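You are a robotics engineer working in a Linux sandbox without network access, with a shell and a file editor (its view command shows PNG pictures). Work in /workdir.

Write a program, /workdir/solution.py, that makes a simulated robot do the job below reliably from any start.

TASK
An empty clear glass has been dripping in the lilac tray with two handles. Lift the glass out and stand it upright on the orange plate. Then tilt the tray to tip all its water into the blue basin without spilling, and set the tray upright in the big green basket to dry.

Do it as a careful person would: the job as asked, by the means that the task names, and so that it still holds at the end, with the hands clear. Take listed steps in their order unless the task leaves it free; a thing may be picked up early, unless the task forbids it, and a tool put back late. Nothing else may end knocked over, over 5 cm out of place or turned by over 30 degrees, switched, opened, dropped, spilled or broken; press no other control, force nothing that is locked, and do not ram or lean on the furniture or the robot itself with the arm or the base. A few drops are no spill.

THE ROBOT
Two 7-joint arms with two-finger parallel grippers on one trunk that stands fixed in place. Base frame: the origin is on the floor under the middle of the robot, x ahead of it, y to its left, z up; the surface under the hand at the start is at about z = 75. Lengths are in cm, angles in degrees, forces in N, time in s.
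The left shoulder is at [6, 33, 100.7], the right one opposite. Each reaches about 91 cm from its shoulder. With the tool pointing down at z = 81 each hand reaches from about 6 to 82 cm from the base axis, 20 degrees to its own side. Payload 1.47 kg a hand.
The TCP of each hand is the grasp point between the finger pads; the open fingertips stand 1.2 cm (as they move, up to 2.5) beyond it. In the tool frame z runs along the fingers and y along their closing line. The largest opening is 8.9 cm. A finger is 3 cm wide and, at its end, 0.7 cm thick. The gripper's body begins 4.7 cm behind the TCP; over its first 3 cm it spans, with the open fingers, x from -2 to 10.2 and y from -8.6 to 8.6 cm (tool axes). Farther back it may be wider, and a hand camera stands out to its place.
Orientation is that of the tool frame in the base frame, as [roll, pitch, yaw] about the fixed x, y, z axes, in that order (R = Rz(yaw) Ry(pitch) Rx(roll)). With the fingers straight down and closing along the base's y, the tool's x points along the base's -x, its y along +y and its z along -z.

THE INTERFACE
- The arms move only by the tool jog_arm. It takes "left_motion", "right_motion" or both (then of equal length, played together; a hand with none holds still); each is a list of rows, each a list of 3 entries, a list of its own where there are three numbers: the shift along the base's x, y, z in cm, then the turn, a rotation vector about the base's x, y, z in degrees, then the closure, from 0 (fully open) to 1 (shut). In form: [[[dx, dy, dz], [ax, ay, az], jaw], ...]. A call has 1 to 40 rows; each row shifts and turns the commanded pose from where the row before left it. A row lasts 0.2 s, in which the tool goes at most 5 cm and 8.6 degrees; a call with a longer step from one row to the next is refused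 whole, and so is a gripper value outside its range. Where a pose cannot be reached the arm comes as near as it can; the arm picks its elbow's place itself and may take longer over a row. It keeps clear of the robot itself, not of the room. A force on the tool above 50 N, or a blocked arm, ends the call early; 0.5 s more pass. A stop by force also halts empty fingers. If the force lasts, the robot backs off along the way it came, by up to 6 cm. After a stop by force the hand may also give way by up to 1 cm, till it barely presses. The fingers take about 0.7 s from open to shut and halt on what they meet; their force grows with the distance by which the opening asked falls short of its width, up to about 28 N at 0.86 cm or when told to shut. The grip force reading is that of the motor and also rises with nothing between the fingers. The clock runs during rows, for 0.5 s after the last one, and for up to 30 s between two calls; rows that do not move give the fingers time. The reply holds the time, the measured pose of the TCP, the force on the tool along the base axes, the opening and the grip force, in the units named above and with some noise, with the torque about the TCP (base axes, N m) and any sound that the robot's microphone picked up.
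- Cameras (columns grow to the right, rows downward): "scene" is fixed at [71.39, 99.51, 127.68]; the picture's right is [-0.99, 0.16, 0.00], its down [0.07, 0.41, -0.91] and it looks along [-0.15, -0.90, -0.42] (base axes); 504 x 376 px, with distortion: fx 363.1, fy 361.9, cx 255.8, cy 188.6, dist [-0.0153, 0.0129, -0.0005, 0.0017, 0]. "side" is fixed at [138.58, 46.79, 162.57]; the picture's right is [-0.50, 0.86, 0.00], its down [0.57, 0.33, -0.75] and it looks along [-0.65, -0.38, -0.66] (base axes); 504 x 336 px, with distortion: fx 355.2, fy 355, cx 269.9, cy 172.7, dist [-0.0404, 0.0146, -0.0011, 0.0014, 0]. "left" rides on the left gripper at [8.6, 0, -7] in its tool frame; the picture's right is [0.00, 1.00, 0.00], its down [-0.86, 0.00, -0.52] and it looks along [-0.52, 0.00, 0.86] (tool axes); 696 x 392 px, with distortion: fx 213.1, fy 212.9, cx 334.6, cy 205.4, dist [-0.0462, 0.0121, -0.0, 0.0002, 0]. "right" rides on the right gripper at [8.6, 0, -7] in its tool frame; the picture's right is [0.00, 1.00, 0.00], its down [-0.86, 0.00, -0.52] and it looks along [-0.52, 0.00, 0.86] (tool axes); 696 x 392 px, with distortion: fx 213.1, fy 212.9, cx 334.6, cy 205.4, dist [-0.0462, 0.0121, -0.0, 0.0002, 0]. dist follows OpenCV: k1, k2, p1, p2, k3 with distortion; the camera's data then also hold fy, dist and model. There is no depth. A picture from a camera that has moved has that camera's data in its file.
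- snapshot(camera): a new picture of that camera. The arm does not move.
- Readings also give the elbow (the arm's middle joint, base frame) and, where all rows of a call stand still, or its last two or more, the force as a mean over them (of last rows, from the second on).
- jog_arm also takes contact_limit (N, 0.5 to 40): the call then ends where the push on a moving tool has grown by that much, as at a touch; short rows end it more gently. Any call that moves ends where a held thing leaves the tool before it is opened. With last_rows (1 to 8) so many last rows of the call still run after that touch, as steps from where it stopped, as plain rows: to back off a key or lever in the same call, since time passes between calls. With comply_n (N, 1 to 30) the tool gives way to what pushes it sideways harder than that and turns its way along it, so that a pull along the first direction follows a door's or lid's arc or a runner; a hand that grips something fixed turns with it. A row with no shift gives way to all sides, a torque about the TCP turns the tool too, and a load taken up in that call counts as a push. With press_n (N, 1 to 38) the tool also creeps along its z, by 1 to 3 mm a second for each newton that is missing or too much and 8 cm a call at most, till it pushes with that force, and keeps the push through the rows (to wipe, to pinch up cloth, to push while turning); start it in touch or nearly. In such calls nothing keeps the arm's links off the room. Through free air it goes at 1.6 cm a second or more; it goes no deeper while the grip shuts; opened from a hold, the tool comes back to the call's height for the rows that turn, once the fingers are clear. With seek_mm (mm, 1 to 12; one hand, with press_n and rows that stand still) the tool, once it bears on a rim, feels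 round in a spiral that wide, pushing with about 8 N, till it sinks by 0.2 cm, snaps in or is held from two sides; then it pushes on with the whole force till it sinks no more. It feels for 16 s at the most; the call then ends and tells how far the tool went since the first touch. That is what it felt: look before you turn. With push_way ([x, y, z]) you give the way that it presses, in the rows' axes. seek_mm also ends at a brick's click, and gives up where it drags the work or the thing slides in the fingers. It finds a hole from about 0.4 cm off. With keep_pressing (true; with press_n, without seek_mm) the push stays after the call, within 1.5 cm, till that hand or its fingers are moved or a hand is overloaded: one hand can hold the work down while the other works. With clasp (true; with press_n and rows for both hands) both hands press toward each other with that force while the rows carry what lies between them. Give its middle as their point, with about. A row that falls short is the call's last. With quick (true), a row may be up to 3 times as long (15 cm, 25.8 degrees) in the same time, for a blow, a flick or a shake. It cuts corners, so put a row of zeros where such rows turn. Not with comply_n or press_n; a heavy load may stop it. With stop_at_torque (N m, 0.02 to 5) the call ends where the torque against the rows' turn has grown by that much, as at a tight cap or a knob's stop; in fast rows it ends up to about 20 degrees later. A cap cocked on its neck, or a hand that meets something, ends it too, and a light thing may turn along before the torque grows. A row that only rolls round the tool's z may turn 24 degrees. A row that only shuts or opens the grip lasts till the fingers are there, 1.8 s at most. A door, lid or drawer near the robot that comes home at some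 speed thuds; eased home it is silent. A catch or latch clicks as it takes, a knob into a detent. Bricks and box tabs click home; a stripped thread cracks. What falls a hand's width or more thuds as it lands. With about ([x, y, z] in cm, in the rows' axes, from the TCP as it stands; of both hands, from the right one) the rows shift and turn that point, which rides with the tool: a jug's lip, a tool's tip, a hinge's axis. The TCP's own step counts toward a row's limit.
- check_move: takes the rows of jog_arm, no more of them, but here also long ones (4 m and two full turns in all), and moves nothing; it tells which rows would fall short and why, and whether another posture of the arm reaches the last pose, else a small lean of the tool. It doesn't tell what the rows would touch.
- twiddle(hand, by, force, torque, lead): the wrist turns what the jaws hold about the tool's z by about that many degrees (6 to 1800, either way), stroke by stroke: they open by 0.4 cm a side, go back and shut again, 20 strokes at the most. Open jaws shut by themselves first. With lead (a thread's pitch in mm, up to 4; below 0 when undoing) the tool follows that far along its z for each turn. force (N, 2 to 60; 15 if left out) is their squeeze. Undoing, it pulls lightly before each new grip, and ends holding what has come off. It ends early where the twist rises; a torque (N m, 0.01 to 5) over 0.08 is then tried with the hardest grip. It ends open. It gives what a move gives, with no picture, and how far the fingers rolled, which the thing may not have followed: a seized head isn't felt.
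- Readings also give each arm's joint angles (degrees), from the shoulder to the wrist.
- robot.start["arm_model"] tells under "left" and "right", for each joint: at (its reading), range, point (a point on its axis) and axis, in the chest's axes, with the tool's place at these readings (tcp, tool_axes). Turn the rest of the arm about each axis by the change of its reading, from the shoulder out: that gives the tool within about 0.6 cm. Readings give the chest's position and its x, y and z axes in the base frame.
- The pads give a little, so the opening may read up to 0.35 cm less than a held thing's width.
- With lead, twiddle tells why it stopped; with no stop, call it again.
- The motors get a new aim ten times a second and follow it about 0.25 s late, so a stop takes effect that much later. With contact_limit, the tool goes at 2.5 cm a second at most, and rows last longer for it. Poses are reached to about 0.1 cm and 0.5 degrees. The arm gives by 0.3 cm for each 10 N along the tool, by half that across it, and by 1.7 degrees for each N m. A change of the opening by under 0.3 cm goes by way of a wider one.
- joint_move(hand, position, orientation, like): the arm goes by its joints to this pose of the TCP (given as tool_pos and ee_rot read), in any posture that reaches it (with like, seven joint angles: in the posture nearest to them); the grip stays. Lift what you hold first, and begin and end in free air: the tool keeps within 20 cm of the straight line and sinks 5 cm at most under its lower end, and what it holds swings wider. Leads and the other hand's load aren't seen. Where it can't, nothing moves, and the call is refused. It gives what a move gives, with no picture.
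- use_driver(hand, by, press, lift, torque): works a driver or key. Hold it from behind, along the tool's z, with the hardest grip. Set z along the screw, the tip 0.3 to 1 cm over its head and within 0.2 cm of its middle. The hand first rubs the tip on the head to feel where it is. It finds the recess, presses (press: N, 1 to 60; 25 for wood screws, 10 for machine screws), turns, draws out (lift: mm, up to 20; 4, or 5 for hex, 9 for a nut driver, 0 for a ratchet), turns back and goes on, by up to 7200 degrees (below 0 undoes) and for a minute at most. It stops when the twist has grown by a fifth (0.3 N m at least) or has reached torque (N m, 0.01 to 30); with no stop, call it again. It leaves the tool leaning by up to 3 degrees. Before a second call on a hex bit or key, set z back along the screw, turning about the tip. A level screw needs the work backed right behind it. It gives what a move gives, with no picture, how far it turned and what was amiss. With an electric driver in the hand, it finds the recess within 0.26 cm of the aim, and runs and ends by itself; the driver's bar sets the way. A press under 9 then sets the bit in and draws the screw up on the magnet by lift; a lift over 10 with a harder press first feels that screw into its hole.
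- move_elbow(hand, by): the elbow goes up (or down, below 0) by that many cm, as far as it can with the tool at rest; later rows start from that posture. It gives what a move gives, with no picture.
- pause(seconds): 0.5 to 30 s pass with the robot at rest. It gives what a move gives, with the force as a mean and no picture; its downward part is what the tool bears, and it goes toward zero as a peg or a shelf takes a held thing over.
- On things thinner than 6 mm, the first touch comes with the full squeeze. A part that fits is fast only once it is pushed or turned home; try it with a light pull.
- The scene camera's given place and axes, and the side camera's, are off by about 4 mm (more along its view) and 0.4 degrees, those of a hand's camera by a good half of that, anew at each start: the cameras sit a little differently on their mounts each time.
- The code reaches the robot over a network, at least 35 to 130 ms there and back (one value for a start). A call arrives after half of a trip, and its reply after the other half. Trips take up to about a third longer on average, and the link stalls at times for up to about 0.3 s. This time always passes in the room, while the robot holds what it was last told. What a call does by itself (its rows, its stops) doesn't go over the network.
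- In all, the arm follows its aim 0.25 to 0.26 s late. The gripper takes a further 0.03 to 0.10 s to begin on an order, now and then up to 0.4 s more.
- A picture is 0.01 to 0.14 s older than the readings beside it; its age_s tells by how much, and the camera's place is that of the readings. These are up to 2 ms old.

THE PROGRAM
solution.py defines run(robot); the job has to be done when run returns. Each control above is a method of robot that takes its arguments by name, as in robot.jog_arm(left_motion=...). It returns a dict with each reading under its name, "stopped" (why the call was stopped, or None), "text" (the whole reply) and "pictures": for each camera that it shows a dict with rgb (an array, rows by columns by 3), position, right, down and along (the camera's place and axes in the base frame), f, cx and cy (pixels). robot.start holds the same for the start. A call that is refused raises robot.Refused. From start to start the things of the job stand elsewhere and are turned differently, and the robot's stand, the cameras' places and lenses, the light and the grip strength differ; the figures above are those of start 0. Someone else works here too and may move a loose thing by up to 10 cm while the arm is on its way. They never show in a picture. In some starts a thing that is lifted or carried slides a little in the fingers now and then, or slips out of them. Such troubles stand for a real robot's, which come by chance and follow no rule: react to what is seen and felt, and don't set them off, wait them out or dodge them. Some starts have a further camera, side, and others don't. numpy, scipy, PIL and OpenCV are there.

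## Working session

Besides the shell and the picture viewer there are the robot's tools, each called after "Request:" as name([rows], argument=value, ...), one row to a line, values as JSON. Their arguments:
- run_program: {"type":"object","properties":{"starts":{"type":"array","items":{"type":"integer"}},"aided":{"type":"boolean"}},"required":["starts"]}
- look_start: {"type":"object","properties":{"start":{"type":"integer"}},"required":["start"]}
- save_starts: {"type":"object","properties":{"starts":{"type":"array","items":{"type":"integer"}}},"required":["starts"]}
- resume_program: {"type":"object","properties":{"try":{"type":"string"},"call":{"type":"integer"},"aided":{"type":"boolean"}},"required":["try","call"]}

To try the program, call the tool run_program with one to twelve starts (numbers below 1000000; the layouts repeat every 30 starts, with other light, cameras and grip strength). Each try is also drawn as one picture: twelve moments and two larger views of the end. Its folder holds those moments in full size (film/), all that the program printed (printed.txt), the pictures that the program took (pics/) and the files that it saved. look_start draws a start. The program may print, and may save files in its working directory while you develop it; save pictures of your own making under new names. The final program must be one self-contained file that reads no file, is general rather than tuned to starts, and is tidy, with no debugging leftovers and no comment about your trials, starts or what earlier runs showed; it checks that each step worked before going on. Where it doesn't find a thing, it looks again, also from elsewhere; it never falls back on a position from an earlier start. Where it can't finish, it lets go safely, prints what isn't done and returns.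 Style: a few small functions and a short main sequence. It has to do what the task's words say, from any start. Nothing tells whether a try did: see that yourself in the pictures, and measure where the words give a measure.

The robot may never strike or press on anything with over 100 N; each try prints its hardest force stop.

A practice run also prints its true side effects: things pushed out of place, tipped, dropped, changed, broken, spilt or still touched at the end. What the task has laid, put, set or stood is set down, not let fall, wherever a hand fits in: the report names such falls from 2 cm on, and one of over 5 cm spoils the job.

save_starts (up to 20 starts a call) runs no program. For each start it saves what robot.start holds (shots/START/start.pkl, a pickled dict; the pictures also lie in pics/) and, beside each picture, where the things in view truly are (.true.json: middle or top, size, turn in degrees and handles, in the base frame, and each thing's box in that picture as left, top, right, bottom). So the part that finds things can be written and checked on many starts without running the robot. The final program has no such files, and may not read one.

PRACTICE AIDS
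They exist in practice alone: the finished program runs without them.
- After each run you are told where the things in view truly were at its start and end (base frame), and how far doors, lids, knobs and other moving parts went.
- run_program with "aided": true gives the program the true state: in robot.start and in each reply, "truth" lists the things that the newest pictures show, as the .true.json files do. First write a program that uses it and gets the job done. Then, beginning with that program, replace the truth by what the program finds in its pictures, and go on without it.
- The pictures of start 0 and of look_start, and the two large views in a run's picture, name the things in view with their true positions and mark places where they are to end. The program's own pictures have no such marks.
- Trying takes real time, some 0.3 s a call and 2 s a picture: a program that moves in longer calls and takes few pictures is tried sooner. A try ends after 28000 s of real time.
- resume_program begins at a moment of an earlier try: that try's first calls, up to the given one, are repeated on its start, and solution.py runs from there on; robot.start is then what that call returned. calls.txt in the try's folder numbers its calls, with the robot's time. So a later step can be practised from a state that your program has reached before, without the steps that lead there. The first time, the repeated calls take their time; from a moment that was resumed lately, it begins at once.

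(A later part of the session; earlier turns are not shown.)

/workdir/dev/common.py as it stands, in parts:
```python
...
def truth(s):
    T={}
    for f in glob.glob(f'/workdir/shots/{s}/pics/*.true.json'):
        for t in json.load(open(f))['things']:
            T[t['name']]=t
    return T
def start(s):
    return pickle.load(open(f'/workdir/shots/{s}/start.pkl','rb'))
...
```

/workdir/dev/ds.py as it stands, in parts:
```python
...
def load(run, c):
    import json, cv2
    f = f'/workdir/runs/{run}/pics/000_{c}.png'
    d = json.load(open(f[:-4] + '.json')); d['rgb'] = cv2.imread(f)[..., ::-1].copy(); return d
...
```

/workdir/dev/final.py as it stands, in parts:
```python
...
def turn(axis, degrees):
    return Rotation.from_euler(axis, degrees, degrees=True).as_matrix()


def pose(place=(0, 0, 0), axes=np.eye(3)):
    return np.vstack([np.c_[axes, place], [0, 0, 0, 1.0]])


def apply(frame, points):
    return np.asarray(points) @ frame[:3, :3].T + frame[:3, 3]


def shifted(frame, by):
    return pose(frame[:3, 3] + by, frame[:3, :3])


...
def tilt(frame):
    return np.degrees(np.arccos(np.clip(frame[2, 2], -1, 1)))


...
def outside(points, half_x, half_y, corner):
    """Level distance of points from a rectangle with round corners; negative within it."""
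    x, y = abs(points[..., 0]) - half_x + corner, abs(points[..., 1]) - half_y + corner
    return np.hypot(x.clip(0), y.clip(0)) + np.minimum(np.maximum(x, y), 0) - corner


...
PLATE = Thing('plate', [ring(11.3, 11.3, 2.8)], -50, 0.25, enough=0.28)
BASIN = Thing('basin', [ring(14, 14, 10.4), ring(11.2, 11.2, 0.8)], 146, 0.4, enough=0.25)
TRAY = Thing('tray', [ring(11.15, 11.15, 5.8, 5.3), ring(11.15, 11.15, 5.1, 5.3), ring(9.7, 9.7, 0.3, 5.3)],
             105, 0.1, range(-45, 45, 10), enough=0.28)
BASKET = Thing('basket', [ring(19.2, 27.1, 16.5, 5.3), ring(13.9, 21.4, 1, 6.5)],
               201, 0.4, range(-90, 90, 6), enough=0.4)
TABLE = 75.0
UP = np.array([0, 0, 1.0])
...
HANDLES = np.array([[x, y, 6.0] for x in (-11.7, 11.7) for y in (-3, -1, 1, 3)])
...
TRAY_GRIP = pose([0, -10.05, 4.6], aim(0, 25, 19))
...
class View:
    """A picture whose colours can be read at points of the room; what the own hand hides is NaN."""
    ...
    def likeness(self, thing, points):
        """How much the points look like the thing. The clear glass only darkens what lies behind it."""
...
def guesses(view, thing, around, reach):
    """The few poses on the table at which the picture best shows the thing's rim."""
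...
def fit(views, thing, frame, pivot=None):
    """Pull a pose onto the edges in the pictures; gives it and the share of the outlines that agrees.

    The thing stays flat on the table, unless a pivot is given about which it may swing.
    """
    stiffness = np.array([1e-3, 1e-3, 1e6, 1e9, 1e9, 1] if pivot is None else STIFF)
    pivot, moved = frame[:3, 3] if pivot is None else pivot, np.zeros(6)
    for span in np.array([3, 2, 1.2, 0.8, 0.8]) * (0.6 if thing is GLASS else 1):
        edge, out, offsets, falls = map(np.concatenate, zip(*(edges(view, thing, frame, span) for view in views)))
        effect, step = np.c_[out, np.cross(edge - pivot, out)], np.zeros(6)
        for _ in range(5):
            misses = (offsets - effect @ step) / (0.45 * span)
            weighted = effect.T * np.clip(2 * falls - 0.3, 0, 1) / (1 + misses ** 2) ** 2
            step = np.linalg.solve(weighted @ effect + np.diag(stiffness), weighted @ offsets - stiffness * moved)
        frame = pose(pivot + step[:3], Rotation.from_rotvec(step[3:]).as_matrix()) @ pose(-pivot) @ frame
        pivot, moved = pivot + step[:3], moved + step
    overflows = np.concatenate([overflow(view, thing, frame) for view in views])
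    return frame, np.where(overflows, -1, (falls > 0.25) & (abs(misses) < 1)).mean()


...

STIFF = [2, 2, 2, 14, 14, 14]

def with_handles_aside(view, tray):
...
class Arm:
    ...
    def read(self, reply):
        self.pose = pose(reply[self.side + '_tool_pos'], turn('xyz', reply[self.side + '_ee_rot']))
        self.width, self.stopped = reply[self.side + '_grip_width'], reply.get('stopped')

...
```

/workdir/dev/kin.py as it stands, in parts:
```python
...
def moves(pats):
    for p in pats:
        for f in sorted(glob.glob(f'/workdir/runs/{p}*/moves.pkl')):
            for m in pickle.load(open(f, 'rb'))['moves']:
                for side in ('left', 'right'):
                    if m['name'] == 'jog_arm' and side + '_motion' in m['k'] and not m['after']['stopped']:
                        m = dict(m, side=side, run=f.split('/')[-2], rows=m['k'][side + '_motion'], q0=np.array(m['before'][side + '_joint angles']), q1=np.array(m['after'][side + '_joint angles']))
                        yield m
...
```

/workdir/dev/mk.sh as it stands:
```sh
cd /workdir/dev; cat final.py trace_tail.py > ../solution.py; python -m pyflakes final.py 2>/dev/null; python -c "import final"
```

```bash
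cd /workdir/dev; cat ds.py ev2.py | head -120; echo ------; cat kin.py sim3.py | head -150; ls -la /tmp/ds.pkl
```

```text
# compact data set of tray pictures with truth
import pickle, glob, numpy as np, os
import final as F
from common import start
def build():
    out = []
    for f in sorted(glob.glob('/workdir/runs/0*/log.pkl')):
        run = f.split('/')[-2]
        if int(run[:3]) < 7 or int(run[:3]) in (10, 11): continue
        L = pickle.load(open(f, 'rb')); s = int(run.split('start')[1])
        white = {}
        for c in ('left', 'right'):
            from common import pic
            white[c] = F.View(pic(run + '/', '000_' + c) if False else load(run, c)).white
        seen = {}
        for k, e in enumerate(L):
            t = e['truth'].get('deep tray')
            if t is None or e['cam'] not in white: continue
            key = (e['tag'], e['cam']); seen[key] = seen.get(key, 0) + 1
            if seen[key] > 3: continue
            out.append(dict(run=run, k=k, tag=e['tag'], cam=e['cam'], pic=e['pic'], t=t, truth=e['truth'], poses=e.get('poses'), white=white[e['cam']]))
    return out
def load(run, c):
    import json, cv2
    f = f'/workdir/runs/{run}/pics/000_{c}.png'
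    d = json.load(open(f[:-4] + '.json')); d['rgb'] = cv2.imread(f)[..., ::-1].copy(); return d
if __name__ == '__main__':
    D = build()
    keep = ('park', 'watch', 'tray', 'tray2', 'held', 'basin', 'above', 'poured', 'done', 'survey/find', 'stand_glass/pick_glass/find')
    D = [d for d in D if d['tag'] in keep or 'tray' in d['tag']]
    pickle.dump(D, open('/tmp/ds.pkl', 'wb')); print(len(D))
# in-hand fits
import pickle, sys, numpy as np, final as F
from final import *
np.set_printoptions(precision=2, suppress=True, linewidth=200)
D = pickle.load(open('/tmp/ds.pkl', 'rb'))
E = {}
for d in D:
    if d['tag'] in ('held', 'basin', 'above'): E.setdefault((d['run'], d['tag']), {}).setdefault(d['cam'], d)
E = {k: v for k, v in E.items() if len(v) == 2}
R = {}; rs = np.random.RandomState(0)
for (run, tag), d in E.items():
    t = d['left']['t']; hand = d['left']['poses']['left']; T0 = hand @ np.linalg.inv(TRAY_GRIP)
    V = {c: View(d[c]['pic'], d[c]['white']) for c in d}
    for cams in (('left',), ('left', 'right')):
        for st in ((2, 14), (0.5, 14), (0.1, 5)):
            for slide in (0, 2.5):
                F.STIFF = [st[0]] * 3 + [st[1]] * 3
                T, n = fit([V[c] for c in cams], TRAY, shifted(T0, slide * UP), hand[:3, 3] + UP)
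                R.setdefault((len(cams), st, slide), []).append([np.linalg.norm(apply(T, [0, 0, 3.1]) - t['centre']), abs(tilt(T) - t['tilt']), n])
print(len(E))
for k, v in R.items():
    v = np.array(v); print(k, 'err p50/90/max', np.percentile(v[:, 0], [50, 90, 100]), 'tilt', np.percentile(v[:, 1], [50, 90, 100]), 'n min/p10/p50', np.percentile(v[:, 2], [0, 10, 50]))
------
import pickle, glob, numpy as np
from scipy.spatial.transform import Rotation
import final as F
np.set_printoptions(precision=2, suppress=True, linewidth=200)
MODEL = pickle.load(open('/workdir/shots/0/start.pkl', 'rb'))['arm_model']
CH = np.array([0, 0, 100.71])
def rot(a, t):
    K = np.array([[0, -a[2], a[1]], [a[2], 0, -a[0]], [-a[1], a[0], 0]])
    return np.eye(3) + np.sin(t) * K + (1 - np.cos(t)) * K @ K
def fk(q, side='left'):
    m = MODEL[side]; R = np.eye(3); p = np.zeros(3); P = []; A = []
    for i in range(7):
        a = np.array(m['axis'][i]); a = a / np.linalg.norm(a); c = np.array(m['point'][i])
        P.append(R @ c + p + CH); A.append(R @ a)
        Ri = rot(a, np.radians(q[i] - m['at'][i]))
        p = p + R @ (c - Ri @ c); R = R @ Ri
    T = F.pose(R @ m['tcp'] + p + CH, R @ np.array(m['tool_axes']).T)
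    P, A = np.array(P), np.array(A)
    J = np.vstack([np.cross(A, T[:3, 3] - P).T / 100, A.T])
    return T, J, P
def ik(q, goal, side='left', W=np.ones(7), damp=1e-4, rest=None, pull=0.0, iters=20, limits=True):
    q = np.array(q, float); rng = np.array(MODEL[side]['range'])
    for it in range(iters):
        T, J, P = fk(q, side)
        s, r = F.gap(T, goal); e = np.r_[s / 100, np.radians(r)]
        if np.linalg.norm(e) < 1e-4 and it: break
        Jp = (J / W).T @ np.linalg.inv((J / W) @ J.T + damp * np.eye(6))
        dq = np.degrees(Jp @ e)
        if rest is not None and it == 0: dq += (np.eye(7) - Jp @ J) @ (pull * (rest - q))
        q = q + dq
        if limits: q = q.clip(rng[:, 0], rng[:, 1])
    return q
def moves(pats):
    for p in pats:
        for f in sorted(glob.glob(f'/workdir/runs/{p}*/moves.pkl')):
            for m in pickle.load(open(f, 'rb'))['moves']:
                for side in ('left', 'right'):
                    if m['name'] == 'jog_arm' and side + '_motion' in m['k'] and not m['after']['stopped']:
                        m = dict(m, side=side, run=f.split('/')[-2], rows=m['k'][side + '_motion'], q0=np.array(m['before'][side + '_joint angles']), q1=np.array(m['after'][side + '_joint angles']))
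                        yield m
def play(q, rows, side='left', sub=2, **kw):
    T = fk(q, side)[0]; Q = []
    for s, r, _ in rows:
        for k in range(sub):
            T = F.pose(T[:3, 3] + np.array(s) / sub, Rotation.from_rotvec(np.array(r) / sub, degrees=True).as_matrix() @ T[:3, :3])
            q = ik(q, T, side, **kw)
        Q.append(q)
    return np.array(Q)
if __name__ == '__main__':
    print(fk(MODEL['left']['at'])[0], fk(MODEL['left']['at'])[2])
    for m in moves(['015_start50']):
        if len(m['rows']) > 1:
            q = play(m['q0'], m['rows'], m['side'])[-1]
            print(m['side'][0], m['tag'][-28:].ljust(28), len(m['rows']), m['q0'].round(), m['q1'].round(), 'diff', (q - m['q1']).round())
from sim import *
import sys
rs = np.random.RandomState(int(sys.argv[1]))
LIKE = np.array([132, 45, -106, 126, 72, 57, -100.0])
def nearest(T, like):
    q = ik(like, fk(like)[0]); T0 = fk(q)[0]
    for p in between(T0, T, 3, 6): q = ik(q, p, limits=False)
    for _ in range(30):
        n = np.linalg.svd(fk(q)[1])[2][-1]; q = ik(q + n * np.clip(n @ (like - q), -4, 4), T, limits=False)
    return q
def forearm(q, L):
    T, J, P = fk(q); ax = J[3:, 4]; ax = ax * np.sign(ax @ (P[3] - P[4]))
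    pts = P[4] + np.outer(np.arange(0, 34, 2), ax)
    return basket_room(pts, L[BASKET]).min() - 4.6
bad = 0
for s in range(30):
    L = dict(LAY[s]); amp = float(sys.argv[2])
    for t in (TRAY, BASIN, BASKET): L[t] = pose([*(rs.uniform(-1, 1, 2) * amp * (0.5 if t is BASKET else 1)), 0]) @ L[t] @ pose(axes=turn('z', rs.uniform(-4, 4) * amp * (t is TRAY)))
    S = stages(L, extra=float(sys.argv[3]))
    T = S[0][1][0]; q = nearest(T, LIKE); out = {'hover': [(q, 0)]}
    for name, path in S[1:]: q, T, out[name] = follow(q, T, path)
    m, e, j, low = judge(out); c = min(forearm(q, L) for q, _ in out['down'][-3:])
    if m < 15 or e > 0.3 or j > 20 or c < 1.5 or s < 2:
        print(s, 'margin %.0f err %.1f jump %.0f low %.0f forearm %.1f' % (m, e, j, low, c), 'sw', round(swivel(out['hover'][0][0])), *[k + str(out[k][-1][0].round().astype(int).tolist()).replace(' ', '') for k in ('carry', 'pour', 'back', 'down')])
-rw-r--r-- 1 agent agent 615222327 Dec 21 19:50 /tmp/ds.pkl
```

```bash
cd /workdir; cat dev/summ.py | head -40; echo; cut -c1-230 runs/015_start50/trace.txt | head -90
```

```text
import sys, glob, re
for d in sorted(sum([glob.glob(f'/workdir/runs/{p}_start*') for p in sys.argv[1:]], []), key=lambda d: int(d.split('start')[1])):
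    L = open(d + '/trace.txt').read().split('\n')
    q = lambda pat, i=-1: ([re.search(r'q (\[.*?\])', l).group(1).replace(' ', '') for l in L if re.search(pat, l) and ' q [' in l] or ['-'])[i]
    n = lambda pat: ','.join(re.search(r' n (\S+)', l).group(1)[1:] for l in L if l.startswith('FIT') and re.search(pat, l))
    print(d.split('/')[-1], 'grip', q(r'pick_tray/grasp'), 'basin', q('present/carry'), 'basket', q('stow_tray/lower'), '| near', n(r' l .*pick_tray/reach_for'), 'held', n('check_hold'), 'end', n(r'stow_tray tray'))

  4.7 l survey 18 [ 44.95  36.   114.06] F [-0.2, -0.1, -0.3] w 8.88 q [30, -36, -41, 123, 15, 70, -71] 
  9.2 l survey/reach_for 9 [ 74.1   32.85 114.21] F [0.3, -0.1, 0.4] w 8.88 q [28, 12, -31, 96, 11, 29, -7] 
 11.3 r stand_glass/pick_glass/set_jaw 1 [ 37.54 -11.14 113.63] F [1.3, -0.2, 0.7] w 8.9 q [53, -17, -15, 106, -4, 91, -141] 
 15.7 r stand_glass/pick_glass/find_glass 19 [51.2  -7.64 95.91] F [0.0, 0.4, 0.9] w 8.9 q [39, -1, -12, 126, 14, 39, -37] 
 17.4 r stand_glass/pick_glass 3 [55.43 -2.24 87.86] F [-0.3, 0.6, -0.6] w 8.9 q [39, 17, -9, 117, 21, 29, -40] 
 20.7 r stand_glass/pick_glass 12 [55.69 -1.92 82.16] F [-0.1, 0.3, 0.6] w 8.9 q [38, 24, -7, 118, 28, 22, -45] 
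 21.7 r stand_glass/pick_glass/grasp/set_jaw 1 [55.71 -1.93 82.15] F [0.7, -0.4, 0.3] w 7.87 q [38, 24, -7, 118, 28, 22, -45] 
 28.1 r stand_glass/reach_for/carry 29 [ 62.24 -38.85  86.47] F [0.1, 0.0, -3.1] w 7.87 q [17, 17, -25, 121, 32, 28, -48] 
 30.1 r stand_glass/reach_for/carry 5 [ 63.2  -39.49  86.53] F [-0.7, 0.2, -2.5] w 7.87 q [16, 19, -25, 118, 32, 29, -48] 
 31.6 r stand_glass 2 [ 63.26 -39.47  85.2 ] F [-0.6, -0.2, -2.2] w 7.87 q [15, 20, -24, 118, 34, 28, -50] 
 35.2 r stand_glass/lower_onto 20 [ 63.21 -39.33  82.2 ] F [0.0, 0.3, -2.9] w 7.87 q [13, 24, -20, 119, 39, 24, -53] stopped in row 14 (right hand): the force on the tool changed by as much as was asked; the
 36.2 r stand_glass/release/set_jaw 1 [ 63.22 -39.39  82.17] F [-0.8, 0.6, -0.4] w 8.9 q [13, 24, -20, 119, 39, 24, -54] 
 37.6 r stand_glass/rise 4 [ 63.14 -39.38  90.01] F [-0.1, 0.1, -0.1] w 8.9 q [17, 15, -26, 117, 27, 33, -43] 
 39.0 r stand_glass/find_glass 3 [ 57.08 -41.16  95.94] F [0.2, -0.4, -0.1] w 8.9 q [18, -2, -30, 127, 12, 38, -35] 
 42.1 r stand_glass 9 [ 52.02 -25.97 115.96] F [-0.3, -0.5, -1.1] w 8.9 q [42, -36, -41, 134, 45, 41, -83] 
 44.0 l empty_tray/pick_tray/set_jaw 1 [ 74.13  32.7  114.24] F [-0.4, -0.5, -0.3] w 4.44 q [28, 12, -31, 96, 11, 29, -7] 
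 47.9 l empty_tray/pick_tray/reach_for 14 [45.59 -2.84 99.69] F [0.4, 0.4, 0.0] w 4.44 q [53, -7, -12, 131, 12, 25, -63] 
 49.8 l empty_tray/pick_tray/reach_for 4 [42.78 -3.02 86.94] F [0.4, -0.4, 0.4] w 4.44 q [55, 6, -6, 140, 44, 5, -88] 
 53.9 l empty_tray/pick_tray 15 [44.89 -2.86 79.8 ] F [0.0, -0.1, -0.4] w 4.44 q [44, 20, 6, 129, 84, 1, -129] 
 55.2 l empty_tray/pick_tray/grasp/set_jaw 1 [44.87 -2.85 79.81] F [-0.3, -0.2, -0.6] w 1.37 q [44, 20, 6, 129, 84, 1, -129] 
 57.2 l empty_tray/pick_tray 7 [40.84 -2.8  83.15] F [0.0, -0.4, -2.2] w 1.37 q [50, 10, 4, 139, 72, 0, -113] 
 59.2 l empty_tray/pick_tray/rise 6 [40.9  -2.84 93.35] F [0.2, -0.5, -1.8] w 1.37 q [54, -7, -8, 143, 16, 14, -63] 
 65.4 l empty_tray/reach_for/present/carry 28 [51.36  8.08 93.6 ] F [0.5, -0.7, -2.3] w 1.37 q [31, 24, 13, 93, -32, 85, 88] 
 68.4 l empty_tray/reach_for/present 11 [ 51.52  10.09 102.35] F [0.3, 0.1, -2.1] w 1.37 q [17, 5, 12, 102, -5, 72, 67] 
 74.7 l empty_tray 26 [ 53.38  31.95 109.1 ] F [-0.2, 0.5, -1.1] w 1.37 q [-14, 15, -15, 100, 64, 110, 5] 
 78.3 l empty_tray 0 [ 53.37  31.97 109.08] F [-0.2, 1.2, -0.4] w 1.37 q [-14, 15, -15, 100, 64, 109, 5] 
 82.5 l empty_tray 16 [51.95  8.62 93.63] F [0.3, 0.0, -0.5] w 1.37 q [30, 24, 12, 93, -32, 84, 88] 
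 90.2 l stow_tray/reach_for/carry 32 [83.57 23.78 99.66] F [0.3, 0.1, -0.8] w 1.37 q [0, 45, 17, 60, -34, 49, -5] 
 93.1 l stow_tray 1 [83.87 23.61 99.73] F [-0.2, -0.2, -0.7] w 1.37 q [1, 46, 17, 58, -33, 50, -5] 
100.1 l stow_tray 17 [86.83 23.68 84.14] F [-0.2, -0.2, -1.8] w 1.37 q [3, 63, 12, 53, -36, 38, 0] 
104.5 l stow_tray/lower_onto 22 [86.83 23.6  80.61] F [0.3, -1.0, 0.5] w 1.37 q [4, 66, 10, 52, -37, 35, 1] stopped in row 18 (left hand): the force on the tool changed by as much as was asked; the 
105.5 l stow_tray/release/set_jaw 1 [86.82 23.59 80.59] F [-0.1, 0.1, 0.0] w 2.87 q [4, 66, 10, 52, -37, 35, 1] 
109.5 l stow_tray 17 [83.68 23.74 96.44] F [-0.3, 0.1, -0.5] w 2.87 q [1, 46, 14, 64, -32, 44, -3] 
111.5 l stow_tray 6 [ 76.78  32.95 106.08] F [0.8, 0.1, 0.3] w 2.87 q [-17, 19, 18, 99, -15, 18, 10] 
FIT 0 r survey/find/spot plate n 0.83 [ 61.66 -39.02  75.  ] yaw -0 tilt 0.0 err [-0.74  0.68] tilt 0
FIT 1 l survey/find/spot tray n 0.68 [55.15 -2.61 75.  ] yaw 0 tilt 0.0 err [ 0.15  0.39 -0.  ] tilt 0
FIT 2 l survey/find/spot basin n 0.89 [45.62 30.52 75.  ] yaw -0 tilt 0.0 err [0.02 0.12] tilt 0
FIT 3 l survey/find/spot basket n 0.53 [91.23 32.8  75.  ] yaw -6 tilt 0.0 err [-0.07  0.3 ] tilt None
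FIT 4 l survey/reach_for/spot basket n 0.82 [91.15 32.84 75.  ] yaw -7 tilt 0.0 err [-0.15  0.34] tilt None
FIT 5 r stand_glass/pick_glass/find/spot tray n 0.82 [54.65 -2.94 75.  ] yaw -1 tilt 0.0 err [-0.35  0.06 -0.  ] tilt 0
FIT 6 r stand_glass/pick_glass/find_glass glass n 1.00 [55.18 -2.8  75.  ] yaw -0 tilt 0.0 err [0.18 0.2 ] tilt 0
FIT 7 r stand_glass/pick_glass glass n 0.78 [55.38 -2.57 75.  ] yaw 52 tilt 0.0 err [0.38 0.43] tilt 0
FIT 8 r stand_glass/reach_for/spot plate n 0.82 [ 62.6  -39.63  75.  ] yaw -0 tilt 0.0 err [0.2  0.07] tilt 0
FIT 9 r stand_glass/reach_for/spot plate n 0.76 [ 62.6 -39.6  75. ] yaw 0 tilt 0.0 err [0.2 0.1] tilt 0
FIT 10 r stand_glass/find_glass glass n 1.00 [ 62.27 -39.52  75.  ] yaw 0 tilt 0.0 err [0.27 0.08] tilt 0
FIT 11 r stand_glass/spot plate n 1.00 [ 62.73 -39.62  75.  ] yaw 0 tilt 0.0 err [0.33 0.08] tilt 0
FIT 12 r empty_tray/pick_tray/find/spot tray n 0.65 [55.42 -2.7  75.  ] yaw 0 tilt 0.0 err [0.42 0.3  0.  ] tilt 0
FIT 13 l empty_tray/pick_tray/reach_for/spot tray n 0.57 [54.94 -2.84 75.  ] yaw 0 tilt 0.0 err [-0.06  0.16 -0.  ] tilt 0
FIT 14 l empty_tray/pick_tray/reach_for/spot tray n 0.57 [54.88 -2.79 75.  ] yaw -0 tilt 0.0 err [-0.12  0.21 -0.  ] tilt 0
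FIT 15 l empty_tray/pick_tray/check_hold tray n 0.48 [50.45 -2.76 77.81] yaw -90 tilt 3.7 err [-0.15  0.26  0.1 ] tilt 3
FIT 16 l empty_tray/reach_for/present/check_hold tray n 0.50 [44.69 15.52 88.88] yaw 41 tilt 0.3 err [-0.19 -0.28  0.08] tilt 1
FIT 17 r empty_tray/reach_for/spot basin n 0.36 [46.12 30.97 75.  ] yaw -2 tilt 0.0 err [0.52 0.57] tilt 0
FIT 18 r empty_tray/check_hold tray n 0.38 [ 45.87  26.7  103.44] yaw -23 tilt 106.1 err [0.13 0.85 0.08] tilt 105
FIT 19 r stow_tray/reach_for/spot basket n 0.53 [91.89 32.75 75.  ] yaw -6 tilt 0.0 err [0.59 0.25] tilt None
FIT 20 l stow_tray/check_hold tray n 0.47 [87.75 32.93 94.9 ] yaw -26 tilt 0.4 err [-0.24  0.11 -0.  ] tilt 1
FIT 21 l stow_tray tray n 0.49 [91.52 33.49 75.7 ] yaw -22 tilt 0.0 err [ 0.02 -0.01 -0.  ] tilt 0
```

```bash
cd /workdir/dev; python - <<'E'
import re
s=open('final.py').read()
s=s.replace("""        effect, step = np.c_[out, np.cross(edge - pivot, out)], np.zeros(6)
""","""        effect, step = np.c_[out, np.cross(edge - pivot, out)], np.zeros(6)
        near = np.repeat([np.linalg.norm(view.place - frame[:3, 3]) ** -POW for view in views], len(edge) // len(views))
        falls2 = np.clip(2 * falls - 0.3, 0, 1) * near / near.max()
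""").replace("weighted = effect.T * np.clip(2 * falls - 0.3, 0, 1) /","weighted = effect.T * falls2 /").replace("STIFF = [2, 2, 2, 14, 14, 14]","STIFF = [2, 2, 2, 14, 14, 14]\nPOW = 0")
open('final.py','w').write(s)
E
cat > ev5.py <<'E'
import pickle, sys, numpy as np, final as F
from final import *
np.set_printoptions(precision=2, suppress=True, linewidth=200)
D = pickle.load(open('/tmp/ds.pkl', 'rb'))
E = {}
for d in D:
    if d['tag'] in ('held', 'basin', 'above'): E.setdefault((d['run'], d['tag']), {}).setdefault(d['cam'], d)
E = {k: v for k, v in E.items() if len(v) == 2}
R = {}
P0 = TRAY.points.copy()
for (run, tag), d in E.items():
    t = d['left']['t']; hand = d['left']['poses']['left']; T0 = hand @ np.linalg.inv(TRAY_GRIP)
    V = {c: View(d[c]['pic'], d[c]['white']) for c in d}
    for bottom in (0.3, 1.1):
        TRAY.points = P0.copy(); TRAY.points[-72:, 2] = bottom
        for F.POW in (0, 2, 3):
            for st in ((0.5, 14),):
                for slide in (0, 2.5):
                    F.STIFF = [st[0]] * 3 + [st[1]] * 3
                    T, n = fit([V[c] for c in ('left', 'right')], TRAY, shifted(T0, slide * UP), hand[:3, 3] + UP)
                    e = apply(T, [0, 0, 3.1]) - t['centre']
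                    R.setdefault((bottom, F.POW, st, slide), []).append([np.linalg.norm(e), abs(tilt(T) - t['tilt']), n, e[2]])
print(len(E))
for k, v in R.items():
    v = np.array(v); print(k, 'err p50/90/max', np.percentile(v[:, 0], [50, 90, 100]), 'tilt', np.percentile(v[:, 1], [50, 90, 100]), 'n', np.percentile(v[:, 2], [0, 10, 50]), 'dz', np.percentile(v[:, 3], [10, 50, 90]))
E
time python ev5.py | cut -c1-200
```

```text
75
(0.3, 0, (0.5, 14), 0) err p50/90/max [0.47 0.95 1.32] tilt [0.99 2.36 4.06] n [0.4  0.43 0.5 ] dz [-0.12  0.24  0.62]
(0.3, 0, (0.5, 14), 2.5) err p50/90/max [0.88 1.4  1.75] tilt [3.19 5.17 6.58] n [0.35 0.42 0.48] dz [0.37 0.79 1.26]
(0.3, 2, (0.5, 14), 0) err p50/90/max [0.28 0.49 0.84] tilt [0.42 1.3  2.64] n [0.26 0.32 0.46] dz [-0.08  0.1   0.36]
(0.3, 2, (0.5, 14), 2.5) err p50/90/max [1.41 1.6  4.24] tilt [4.89 5.89 7.67] n [0.04 0.3  0.4 ] dz [0.96 1.27 1.49]
(0.3, 3, (0.5, 14), 0) err p50/90/max [0.24 0.42 0.85] tilt [0.38 1.15 2.63] n [0.26 0.31 0.44] dz [-0.09  0.1   0.32]
(0.3, 3, (0.5, 14), 2.5) err p50/90/max [1.42 1.6  4.25] tilt [5.16 5.96 7.48] n [-0.03  0.3   0.4 ] dz [1.04 1.3  1.5 ]
(1.1, 0, (0.5, 14), 0) err p50/90/max [0.35 0.67 1.3 ] tilt [0.92 1.92 2.9 ] n [0.35 0.42 0.49] dz [-0.29  0.01  0.35]
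(1.1, 0, (0.5, 14), 2.5) err p50/90/max [0.88 1.58 2.01] tilt [2.55 5.27 7.  ] n [0.29 0.38 0.45] dz [0.2  0.76 1.22]
(1.1, 2, (0.5, 14), 0) err p50/90/max [0.26 0.41 0.77] tilt [0.42 1.03 2.3 ] n [0.25 0.35 0.45] dz [-0.12  0.08  0.3 ]
(1.1, 2, (0.5, 14), 2.5) err p50/90/max [1.51 1.74 4.2 ] tilt [4.87 5.72 7.19] n [-0.02  0.26  0.39] dz [0.9  1.32 1.55]
(1.1, 3, (0.5, 14), 0) err p50/90/max [0.25 0.42 0.75] tilt [0.41 1.06 2.41] n [0.25 0.33 0.44] dz [-0.12  0.08  0.32]
(1.1, 3, (0.5, 14), 2.5) err p50/90/max [1.56 1.82 5.08] tilt [4.9  5.68 6.47] n [-0.04  0.23  0.38] dz [1.06 1.33 1.63]
real	1m3.400s
user	1m0.913s
sys	0m2.479s
```

```bash
cd /workdir; for r in 014_start40 015_start54 014_start47; do echo == $r; grep -E "pick_tray|check_hold|present" runs/$r/trace.txt | grep -v "spot" | cut -c1-175 | sed 's/empty_tray\///; s/ q \[.*\]//' | head -24; done; python - <<'E'
import pickle,glob,numpy as np
np.set_printoptions(precision=2, suppress=True, linewidth=200)
for f in sorted(glob.glob('/workdir/runs/01[45]*/moves.pkl')):
    M=pickle.load(open(f,'rb'))['moves']; o=[]
    for m in M:
        if m['tag'] in ('empty_tray/pick_tray/grasp/set_jaw','empty_tray/pick_tray/rise') or (m['tag']=='empty_tray/pick_tray' and len(m['k']['left_motion'])<9):
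            if m['after']['left_grip_width']<3: o.append('%.2f/%.1f/%.2f'%(np.linalg.norm(m['after']['left_moment'][:2]),m['after']['left_ft_force'][2],m['after']['left_grip_width']))
    print(f.split('/')[-2],*o[:7])
E
```

```text
== 014_start40
 42.0 l pick_tray/set_jaw 1 [ 72.98  30.33 113.96] F [-0.8, -0.2, 0.2] w 4.4 
 45.7 l pick_tray/reach_for 13 [49.74  7.5  99.52] F [0.1, -0.6, -0.6] w 4.4 
 47.5 l pick_tray/reach_for 4 [47.69  6.91 86.58] F [-0.9, 0.5, -0.3] w 4.4 
 51.6 l pick_tray 15 [50.04  7.06 79.54] F [-0.2, 0.4, -0.1] w 4.4 
 52.8 l pick_tray/grasp/set_jaw 1 [50.05  7.07 79.54] F [-0.9, 0.3, -0.7] w 1.33 
 54.8 l pick_tray 7 [45.98  7.01 83.01] F [-0.7, -0.1, 0.2] w 1.33 
 56.7 l pick_tray/rise 6 [46.01  7.07 93.1 ] F [-0.5, 0.0, -0.9] w 1.33 
 63.9 l reach_for/present/carry 32 [63.82 24.65 93.27] F [2.4, -2.6, -2.4] w 1.33 
 67.2 l reach_for/present 13 [ 63.39  26.57 101.88] F [0.0, -0.1, -2.0] w 1.33 
 72.0 l reach_for/present 18 [ 57.72  35.77 101.93] F [-0.3, -0.3, -2.3] w 1.33 
 85.0 l reach_for/present 33 [ 61.36  38.97 101.85] F [-0.3, -0.6, -1.1] w 1.33 
 98.4 l reach_for/present 34 [ 61.54  38.96 101.89] F [-0.4, 0.2, -0.5] w 1.27 
111.8 l reach_for/present 34 [ 61.52  39.18 101.99] F [-0.5, -0.3, 0.5] w 1.27 
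FIT 14 l pick_tray/check_hold tray n 0.40 [55.2   7.34 76.86] yaw -87 tilt 9.5 err [-0.59  0.37  1.01] tilt 5
FIT 15 l reach_for/present/check_hold tray n 0.35 [56.25 29.47 86.85] yaw 58 tilt 11.5 err [ 0.42 -0.7   1.19] tilt 8
== 015_start54
 53.0 l pick_tray/set_jaw 1 [ 72.2   29.03 113.92] F [-0.1, -0.2, 0.2] w 4.4 
 56.5 l pick_tray/reach_for 13 [44.4  -2.85 99.2 ] F [0.4, 1.5, -0.4] w 4.4 
 58.2 l pick_tray/reach_for 4 [42.56 -3.09 86.63] F [0.0, 0.6, -0.3] w 4.4 
 62.1 l pick_tray 15 [44.57 -2.74 79.47] F [-0.1, 0.0, 0.4] w 4.4 
 63.3 l pick_tray/grasp/set_jaw 1 [44.61 -2.73 79.53] F [0.5, -1.1, 2.0] w 1.35 
 66.0 l pick_tray 7 [40.73 -2.68 82.97] F [1.1, 0.0, -2.0] w 1.35 
 68.5 l pick_tray/rise 6 [40.73 -2.8  93.27] F [0.0, 0.3, 0.7] w 0.0 stopped in row 6 (left hand): the held thing left the tool; th
 69.3 l pick_tray/rise 4 [40.73 -2.81 93.39] F [-0.8, 0.4, -0.2] w 0.0 stopped in row 1 (left hand): the held thing left the tool; 
 71.2 l pick_tray/set_jaw 1 [40.72 -2.8  93.34] F [-0.7, 0.4, -0.4] w 4.46 
 72.9 l pick_tray/reach_for 3 [37.37 -3.23 99.69] F [-0.3, -1.0, 0.4] w 4.46 
 75.0 l pick_tray/reach_for 4 [35.6  -3.63 86.39] F [0.5, 0.3, -0.3] w 4.46 
 79.0 l pick_tray 15 [37.61 -3.62 79.64] F [0.2, 0.0, 0.6] w 4.46 
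 80.2 l pick_tray/grasp/set_jaw 1 [37.6  -3.62 79.63] F [0.2, -0.4, 1.6] w 1.36 
 82.2 l pick_tray 7 [33.66 -3.49 82.94] F [0.9, 0.4, 0.4] w 1.43 
 84.4 l pick_tray/rise 6 [33.85 -3.5  93.5 ] F [0.3, 0.6, 0.9] w 0.99 
 90.9 l reach_for/present/carry 30 [51.44 13.32 93.75] F [3.9, -5.2, 9.3] w 0.82 
 92.0 l reach_for/present/carry 2 [51.46 13.3  93.72] F [3.5, -6.2, 9.4] w 0.82 
 93.2 l reach_for/present/carry 2 [51.45 13.29 93.72] F [3.2, -6.0, 9.0] w 0.82 
FIT 18 l pick_tray/check_hold tray n 0.41 [50.87 -3.93 78.28] yaw -95 tilt 2.5 err [ 0.24 -0.82  0.08] tilt 1
FIT 22 l pick_tray/check_hold tray n 0.47 [42.98 -3.   76.98] yaw -87 tilt 8.0 err [-1.09  0.41  1.65] tilt 2
FIT 23 l reach_for/present/check_hold tray n 0.23 [46.62 19.92 86.81] yaw 37 tilt 14.2 err [-0.43  1.84  6.62] tilt 40
FIT 24 l reach_for/present/check_hold tray n 0.23 [46.66 19.9  86.77] yaw 37 tilt 14.3 err [-0.41  1.8   6.57] tilt 40
FIT 25 l reach_for/present/check_hold tray n 0.23 [46.67 19.91 86.78] yaw 37 tilt 14.2 err [-0.41  1.8   6.58] tilt 40
== 014_start47
 41.7 l pick_tray/set_jaw 1 [ 63.31  38.18 114.01] F [1.1, 0.2, 0.7] w 4.49 
 45.6 l pick_tray/reach_for 14 [44.76 -2.99 99.57] F [-0.8, 1.2, 0.3] w 4.49 
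 48.4 l pick_tray/reach_for 4 [42.49 -3.06 86.62] F [0.0, -0.3, 0.0] w 4.49 
 52.4 l pick_tray 15 [44.67 -3.03 79.64] F [-0.3, 0.2, -0.5] w 4.49 
 53.6 l pick_tray/grasp/set_jaw 1 [44.68 -3.   79.73] F [1.6, -1.8, 2.5] w 1.37 
 55.6 l pick_tray 7 [40.55 -2.97 83.06] F [-0.4, -0.1, -1.9] w 1.37 
 57.5 l pick_tray/rise 6 [40.74 -2.95 93.26] F [0.0, -0.5, 0.4] w 0.02 
 58.3 l pick_tray/rise 4 [40.72 -2.95 93.33] F [-0.5, -0.3, 0.2] w 0.02 stopped in row 1 (left hand): the held thing left the tool; 
 59.5 l pick_tray/set_jaw 1 [40.72 -2.95 93.31] F [0.5, -0.2, -0.1] w 4.37 
 60.8 l pick_tray/reach_for 2 [39.16 -3.04 99.49] F [0.1, -0.2, -0.1] w 4.37 
 62.6 l pick_tray/reach_for 4 [36.64 -3.32 86.61] F [-1.0, 0.4, 0.1] w 4.37 
 66.8 l pick_tray 15 [38.78 -3.06 79.54] F [0.4, 0.9, -0.8] w 4.37 
 68.0 l pick_tray/grasp/set_jaw 1 [38.84 -3.08 79.61] F [1.1, -0.3, 0.9] w 1.37 
 70.1 l pick_tray 7 [34.73 -3.1  82.8 ] F [-0.3, 0.8, -2.1] w 1.37 
 72.1 l pick_tray/rise 6 [34.79 -3.09 93.02] F [0.9, 0.3, -2.3] w 1.37 
 78.1 l reach_for/present/carry 26 [43.89  3.55 93.37] F [0.7, -0.2, -3.1] w 1.37 
 82.0 l reach_for/present 12 [ 44.34   5.42 102.03] F [0.1, 0.7, -1.1] w 1.37 
FIT 14 l pick_tray/check_hold tray n 0.48 [50.08 -2.96 77.79] yaw -90 tilt 3.3 err [-0.24  0.04  0.09] tilt 3
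FIT 18 l pick_tray/check_hold tray n 0.47 [44.41 -3.07 77.74] yaw -90 tilt 2.3 err [-0.16 -0.06  0.04] tilt 2
FIT 19 l reach_for/present/check_hold tray n 0.51 [38.67 11.34 87.64] yaw 35 tilt 5.8 err [ 0.23 -0.36  0.43] tilt 4
FIT 21 r check_hold tray n 0.57 [ 39.3   20.56 103.31] yaw -24 tilt 107.7 err [-0.2   0.49 -0.33] tilt 107
015_start50 0.11/-0.6/1.37 0.23/-2.2/1.37 0.25/-1.8/1.37
015_start51 0.26/1.3/1.38 0.24/-1.7/1.34 0.22/-2.3/1.34
015_start52 0.10/2.3/1.43 0.18/-2.1/1.36 0.23/-2.2/1.36
015_start53 0.26/4.3/1.36 0.18/-2.2/1.36 0.20/-2.3/1.36
015_start54 0.07/2.0/1.35 0.21/-2.0/1.35 0.03/0.7/0.00 0.02/-0.2/0.00 0.24/1.6/1.36 0.14/0.4/1.43 0.46/0.9/0.99
015_start55 0.12/2.2/1.35 0.24/-1.9/1.35 0.23/-2.9/1.35
```

```bash
cd /workdir/dev; cat common.py | head -30; ls ../shots | tr '\n' ' '; cat > ev6.py <<'E'
import pickle, json, glob, numpy as np, final as F
from final import *
np.set_printoptions(precision=2, suppress=True, linewidth=200)
NAME = {'plate': 'deep plate', 'basin': 'rinsing basin', 'tray': 'deep tray', 'basket': 'basket'}
for s in range(0,30):
    st = pickle.load(open(f'/workdir/shots/{s}/start.pkl', 'rb'))
    v = View(st['pictures']['scene']); tr = json.load(open(glob.glob(f'/workdir/shots/{s}/**/000_scene.true.json', recursive=True)[0]))
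    tr = {t['name']: t for t in (tr if isinstance(tr, list) else tr['things'])}
    o = []
    for th in (BASIN, BASKET, TRAY, PLATE):
        T, n = max((fit([v], th, g) for g in guesses(v, th, (65, 0), 70)), key=lambda r: r[1])
        t = tr.get(NAME[th.name]); o.append('%s %.2f %s' % (th.name, n, '-' if t is None else '%.1f' % np.linalg.norm(T[:2, 3] - t.get('centre', t.get('top'))[:2])))
    print(s, v.place.round(), *o, sep=' | ')
E
python ev6.py 2>&1 | cut -c1-150 | tail -32
```

```text
import json, pickle, glob, os, numpy as np
def truth(s):
    T={}
    for f in glob.glob(f'/workdir/shots/{s}/pics/*.true.json'):
        for t in json.load(open(f))['things']:
            T[t['name']]=t
    return T
def start(s):
    return pickle.load(open(f'/workdir/shots/{s}/start.pkl','rb'))
import cv2
def pic(run, n):
    f=glob.glob(f'/workdir/runs/{run}*/pics/{n}.png')[0]
    d=json.load(open(f[:-4]+'.json'))
    for k in ('position','right','down','along','dist'): d[k]=np.array(d[k],float)
    d['rgb']=cv2.imread(f)[...,::-1].copy()
    return d
def project(c, P):
    d=np.asarray(P,float)-c['position']
    z=d@c['along']; x=d@c['right']/z; y=d@c['down']/z
    k1,k2,p1,p2,k3=c['dist']; r=x*x+y*y
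    g=1+k1*r+k2*r*r+k3*r**3
    u=c['f']*(x*g+2*p1*x*y+p2*(r+2*x*x))+c['cx']; v=c['fy']*(y*g+p1*(r+2*y*y)+2*p2*x*y)+c['cy']
    bad=(z<=0)|(r>6)
    return np.stack([np.where(bad,-1e4,u),np.where(bad,-1e4,v)],-1)
def plane(c, o, a, b, ra, rb, res, grid=1):
    A=np.arange(ra[0],ra[1],res); B=np.arange(rb[0],rb[1],res)
    P=np.array(o,float)+A[None,:,None]*np.array(a,float)+B[:,None,None]*np.array(b,float)
    uv=project(c,P).astype(np.float32)
    im=cv2.remap(c['rgb'],uv[...,0],uv[...,1],cv2.INTER_CUBIC)
    if grid:
0 1 10 11 12 13 14 15 16 17 18 19 2 20 21 22 23 24 25 26 27 28 29 3 30 31 32 33 34 35 36 37 38 39 4 5 6 7 8 9 0 | [ 71. 100. 128.] | basin 0.57 2.0 | basket 0.54 3.4 | tray 0.64 2.6 | plate 0.42 5.2
1 | [ 62. 107. 131.] | basin 0.64 0.4 | basket 0.51 1.0 | tray 0.45 0.4 | plate 0.68 0.7
2 | [ 31. 108. 129.] | basin 0.66 0.5 | basket 0.52 1.0 | tray 0.60 0.4 | plate 0.33 2.0
3 | [ 40. 115. 127.] | basin 0.64 0.7 | basket 0.54 1.1 | tray 0.54 3.3 | plate 0.37 1.1
4 | [ 99. -95. 125.] | basin 0.75 1.7 | basket 0.56 0.7 | tray 0.81 1.8 | plate 0.66 1.1
5 | [ 46.  98. 125.] | basin 0.53 1.3 | basket 0.54 0.8 | tray 0.61 1.4 | plate 0.42 2.0
6 | [ 15.  93. 130.] | basin 0.63 0.9 | basket 0.39 1.8 | tray 0.51 1.0 | plate 0.52 1.2
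7 | [  80. -134.  132.] | basin 0.64 4.4 | basket 0.46 1.8 | tray 0.78 3.0 | plate 0.54 2.3
8 | [ 94. 102. 134.] | basin 0.26 1.2 | basket 0.62 1.5 | tray 0.47 1.4 | plate 0.60 1.9
9 | [151. -27. 138.] | basin 0.49 1.5 | basket 0.70 0.5 | tray 0.48 0.7 | plate 0.98 0.3
10 | [ 112. -117.  154.] | basin 0.56 5.7 | basket 0.42 1.9 | tray 0.63 3.1 | plate 0.67 1.5
11 | [130. -71. 124.] | basin 0.57 5.0 | basket 0.47 1.9 | tray 0.50 2.8 | plate 0.55 2.9
12 | [  85. -116.  154.] | basin 0.85 0.2 | basket 0.80 0.6 | tray 0.68 0.1 | plate 1.00 0.3
13 | [ 44.  97. 138.] | basin 0.64 0.4 | basket 0.57 0.9 | tray 0.56 0.3 | plate 0.63 0.9
14 | [ 31. 104. 133.] | basin 0.59 0.7 | basket 0.58 1.0 | tray 0.71 0.7 | plate 0.63 1.4
15 | [ 19.  97. 142.] | basin 0.61 1.2 | basket 0.67 1.1 | tray 0.57 1.5 | plate 0.90 2.8
16 | [ 52. 110. 130.] | basin 0.68 1.2 | basket 0.57 1.4 | tray 0.69 1.4 | plate 0.57 2.4
17 | [ 37. -89. 142.] | basin 0.74 3.0 | basket 0.47 1.7 | tray 0.43 2.6 | plate 0.59 1.6
18 | [ 39. 132. 147.] | basin 0.66 1.8 | basket 0.60 3.2 | tray 0.71 2.1 | plate 0.54 4.1
19 | [ 86. -92. 118.] | basin 0.68 0.6 | basket 0.38 0.1 | tray 0.77 0.4 | plate 0.81 0.3
20 | [  91. -101.  123.] | basin 0.63 2.3 | basket 0.38 7.4 | tray 0.72 1.4 | plate 0.76 0.1
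21 | [  28. -131.  138.] | basin 0.68 5.6 | basket 0.29 2.5 | tray 0.60 3.9 | plate 0.57 1.1
22 | [ 48. 100. 140.] | basin 0.57 0.8 | basket 0.51 1.6 | tray 0.62 1.0 | plate 0.50 1.9
23 | [  92. -102.  122.] | basin 0.69 2.6 | basket 0.46 0.6 | tray 0.78 1.6 | plate 0.66 1.2
24 | [ 95. 128. 150.] | basin 0.29 0.9 | basket 0.65 1.4 | tray 0.53 1.4 | plate 0.54 2.2
25 | [  42. -100.  123.] | basin 0.67 3.4 | basket 0.74 2.5 | tray 0.78 1.6 | plate 0.73 1.4
26 | [ 14.  96. 130.] | basin 0.52 0.7 | basket 0.57 0.7 | tray 0.72 1.2 | plate 0.38 0.9
27 | [ 95. 107. 139.] | basin 0.28 0.8 | basket 0.51 0.5 | tray 0.47 0.9 | plate 0.52 0.6
28 | [ 34. -88. 144.] | basin 0.75 1.0 | basket 0.53 1.0 | tray 0.84 0.6 | plate 0.70 0.1
29 | [ 71. -88. 143.] | basin 0.74 0.5 | basket 0.57 0.7 | tray 0.95 0.6 | plate 1.00 0.4
```

```bash
cd /workdir; grep -h "FIT.* r empty_tray/reach_for/spot basin" runs/01[345]*/trace.txt | awk '{print $7, $(NF-3), $(NF-2)}' | tr '\n' ';' | cut -c1-1200; echo; grep -h "FIT.* r stow_tray/reach_for/spot basket" runs/01[345]*/trace.txt | sed 's/.* n \([0-9.]*\) .*err \(\[.*\]\).*/\1 \2/' | tr '\n' ';' | cut -c1-1200; echo;  grep -h "FIT.*pick_tray/check_hold" runs/01[345]*/trace.txt | sed 's/.* n \([0-9.]*\) .* tilt \([0-9.]*\) err.*tilt \(.*\)/\1 \2 \3/' | tr '\n' ';'; echo;  grep -h "FIT.*present/check_hold" runs/01[345]*/trace.txt | sed 's/.* n \([0-9.]*\) .* tilt \([0-9.]*\) err.*tilt \(.*\)/\1 \2 \3/' | tr '\n' ';';  echo;  grep -h "FIT.*stow_tray/check_hold" runs/01[345]*/trace.txt | sed 's/.* n \([0-9.]*\) .* tilt \([0-9.]*\) err.*tilt \(.*\)/\1 \2 \3/' | tr '\n' ';'; cat dev/viewfit.py
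```

```text
0.33 [-0.12 0.49];0.38 [0.16 0.03];0.43 [0.05 0.61];0.35 0.01 -0.01];0.43 0.45 -0.81];0.46 [0.1 0.42];0.34 [-0.1 0.16];0.41 [-0.62 0.21];0.33 0.1 ];0.43 0.44 -0.86];0.42 0.2 ];0.63 [0.08 0.46];0.44 [0.07 0.31];0.48 [0.08 0.31];0.57 [0.07 0.45];0.57 [0.06 0.42];0.41 [-0.42 -0.58];0.33 [-0.12 -0.11];0.30 0.1 ];0.36 0.12 -0.01];0.44 [-0.26 0.45];0.50 [-0.3 -0.29];0.38 [0.2 0.6];0.51 [-0.02 0.61];0.36 [0.52 0.57];0.40 0.2 ];0.41 [-0.04 0.66];0.33 0.05 -0.11];0.49 [-0.07 0.37];

0.64 [-0.08  0.27];0.68 [ 0.15 -0.05];0.65 [0.16 0.37];0.55 [ 0.1  -0.11];0.47 [0.15 0.31];0.47 [0.16 0.31];0.48 [0.13 0.31];0.71 [-0.19  0.09];0.72 [-0.    0.28];0.71 [ 0.06 -1.01];0.63 [-0.69  0.4 ];0.76 [-0.87 -0.56];0.72 [-0.44 -0.1 ];0.71 [ 0.22 -0.09];0.57 [ 0.05 -0.2 ];0.67 [-0.38  0.38];0.63 [0.28 0.36];0.53 [0.19 0.41];0.53 [0.59 0.25];0.54 [-0.11 -0.05];0.65 [-0.01  0.47];0.57 [-0.01  0.11];0.55 [0.07 0.5 ];

0.47 1.0 2;0.47 0.6 1;0.48 2.0 1;0.43 3.5 3;0.48 3.9 3;0.48 2.7 3;0.14 4.5 6;0.56 1.5 2;0.42 2.9 1;0.49 2.3 1;0.50 4.2 3;0.47 2.7 2;0.40 9.5 5;0.46 1.3 0;0.57 0.4 1;0.48 2.3 1;0.44 2.0 2;0.47 2.9 3;0.48 3.3 3;0.47 2.3 2;0.47 2.8 3;0.46 1.4 2;0.48 3.7 3;0.43 4.2 2;0.47 1.4 1;0.35 3.1 2;0.41 2.5 1;0.47 8.0 2;0.49 3.0 3;
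0.47 0.4 1;0.47 6.6 6;0.51 3.0 2;0.51 0.6 1;0.49 2.7 1;0.49 0.8 1;0.47 0.4 0;0.48 1.1 2;0.48 0.3 1;0.49 3.7 1;0.48 0.6 1;0.35 11.5 8;0.47 1.0 1;0.47 0.4 1;0.48 0.4 1;0.47 0.7 1;0.50 1.8 2;0.51 5.8 4;0.47 0.6 0;0.49 3.4 3;0.50 0.3 1;0.48 1.7 2;0.46 1.4 1;0.45 1.3 2;0.23 14.2 40;0.23 14.3 40;0.23 14.2 40;0.50 0.4 1;
0.51 6.0 6;0.48 9.3 6;0.47 2.9 0;0.51 0.6 1;0.46 0.8 0;0.13 5.7 6;0.19 7.6 6;0.56 0.3 1;0.49 0.4 1;0.45 1.0 3;0.48 0.2 1;0.44 9.6 6;0.51 0.4 1;0.42 9.5 7;0.47 0.5 0;0.50 1.8 1;0.48 0.9 0;0.52 4.9 4;0.47 0.4 1;0.47 0.6 2;0.42 3.7 4;0.47 4.8 2;0.47 0.4 0;# usage: viewfit.py run thing k1 k2 ... : picture and likeness side by side
import sys, pickle, numpy as np, cv2
import final as F
run, thing = sys.argv[1], getattr(F, sys.argv[2])
L = pickle.load(open(f'/workdir/runs/{run}/log.pkl', 'rb'))
rows = []
for k in map(int, sys.argv[3:]):
    e = L[k]; rgb = e['pic']['rgb']
    rows.append(rgb)
n = len(rows); cols = 2
while len(rows) % cols: rows.append(np.zeros_like(rows[0]))
im = np.vstack([np.hstack(rows[i:i + cols]) for i in range(0, len(rows), cols)])
cv2.imwrite('v/m1.png', im[..., ::-1])
```

```bash
cd /workdir/dev; cat > ev7.py <<'E'
import pickle, sys, numpy as np, final as F, collections
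from final import *
from common import truth
np.set_printoptions(precision=2, suppress=True, linewidth=200)
D = pickle.load(open('/tmp/ds.pkl', 'rb'))
R = collections.defaultdict(list)
H2 = np.array([[x, y, 6.0] for x in (-11.7, 11.7) for y in (-3, -1, 1, 3)])
for d in D:
    t = d['t']
    if t['tilt'] > 1 or t['centre'][2] > 78.4 or abs(t['turn']) % 180 > 10 and abs(t['turn']) % 180 < 170: continue
    v = View(d['pic'], d['white']); T0 = pose([*t['centre'][:2], TABLE], turn('z', -90))
    T, n = fit([v], TRAY, T0)
    if n < TRAY.enough: continue
    h = lambda f: np.nan_to_num(v.likeness(TRAY, apply(f, H2)[None])).mean()
    R[d['tag'][-30:], d['cam']].append(h(T) - h(T @ pose(axes=turn('z', 90))))
for k, v in R.items():
    if len(v) > 5: print(k, len(v), np.percentile(v, [0, 5, 25, 50, 75]))
print(t)
for s in range(30):
    T = truth(s); tr = pose([*T['deep tray']['centre'][:2], TABLE], turn('z', -90))
    P = apply(tr, np.vstack([TRAY.rim, HANDLES * 1.04]))
    o = []
    for th, n in ((BASIN, 'rinsing basin'), (BASKET, 'basket')):
        b = T[n]; f = pose([*b.get('centre', b.get('top'))[:2], TABLE], turn('z', b.get('turn', 0) if th is BASKET else 0))
        o.append(outside(apply(np.linalg.inv(f), P), th.half_x, th.half_y, th.corner).min())
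    print(s, np.array(o).round(1), end='; ')
E
python ev7.py 2>&1 | cut -c1-900 | tail -32
```

```text
Traceback (most recent call last):
  File "/workdir/dev/ev7.py", line 10, in <module>
    if t['tilt'] > 1 or t['centre'][2] > 78.4 or abs(t['turn']) % 180 > 10 and abs(t['turn']) % 180 < 170: continue
                                                     ~^^^^^^^^
KeyError: 'turn'
```

```bash
cd /workdir/dev; python - <<'E' | cut -c1-700
from common import truth
T=truth(6)
for n in ('deep tray','basket'): print(T[n])
E
```

```text
{'name': 'deep tray', 'centre': [55.0, -3.0, 78.1], 'size': [22.2, 24.2, 6.2], 'yaw': 0.0, 'tilt': 0, 'foot_top_z': [75.0, 81.1], 'box': [193, 173, 299, 252]}
{'name': 'basket', 'top': [88.1, 35.8, 75.7], 'size': [25.0, 39.0], 'yaw': 93.0}
```

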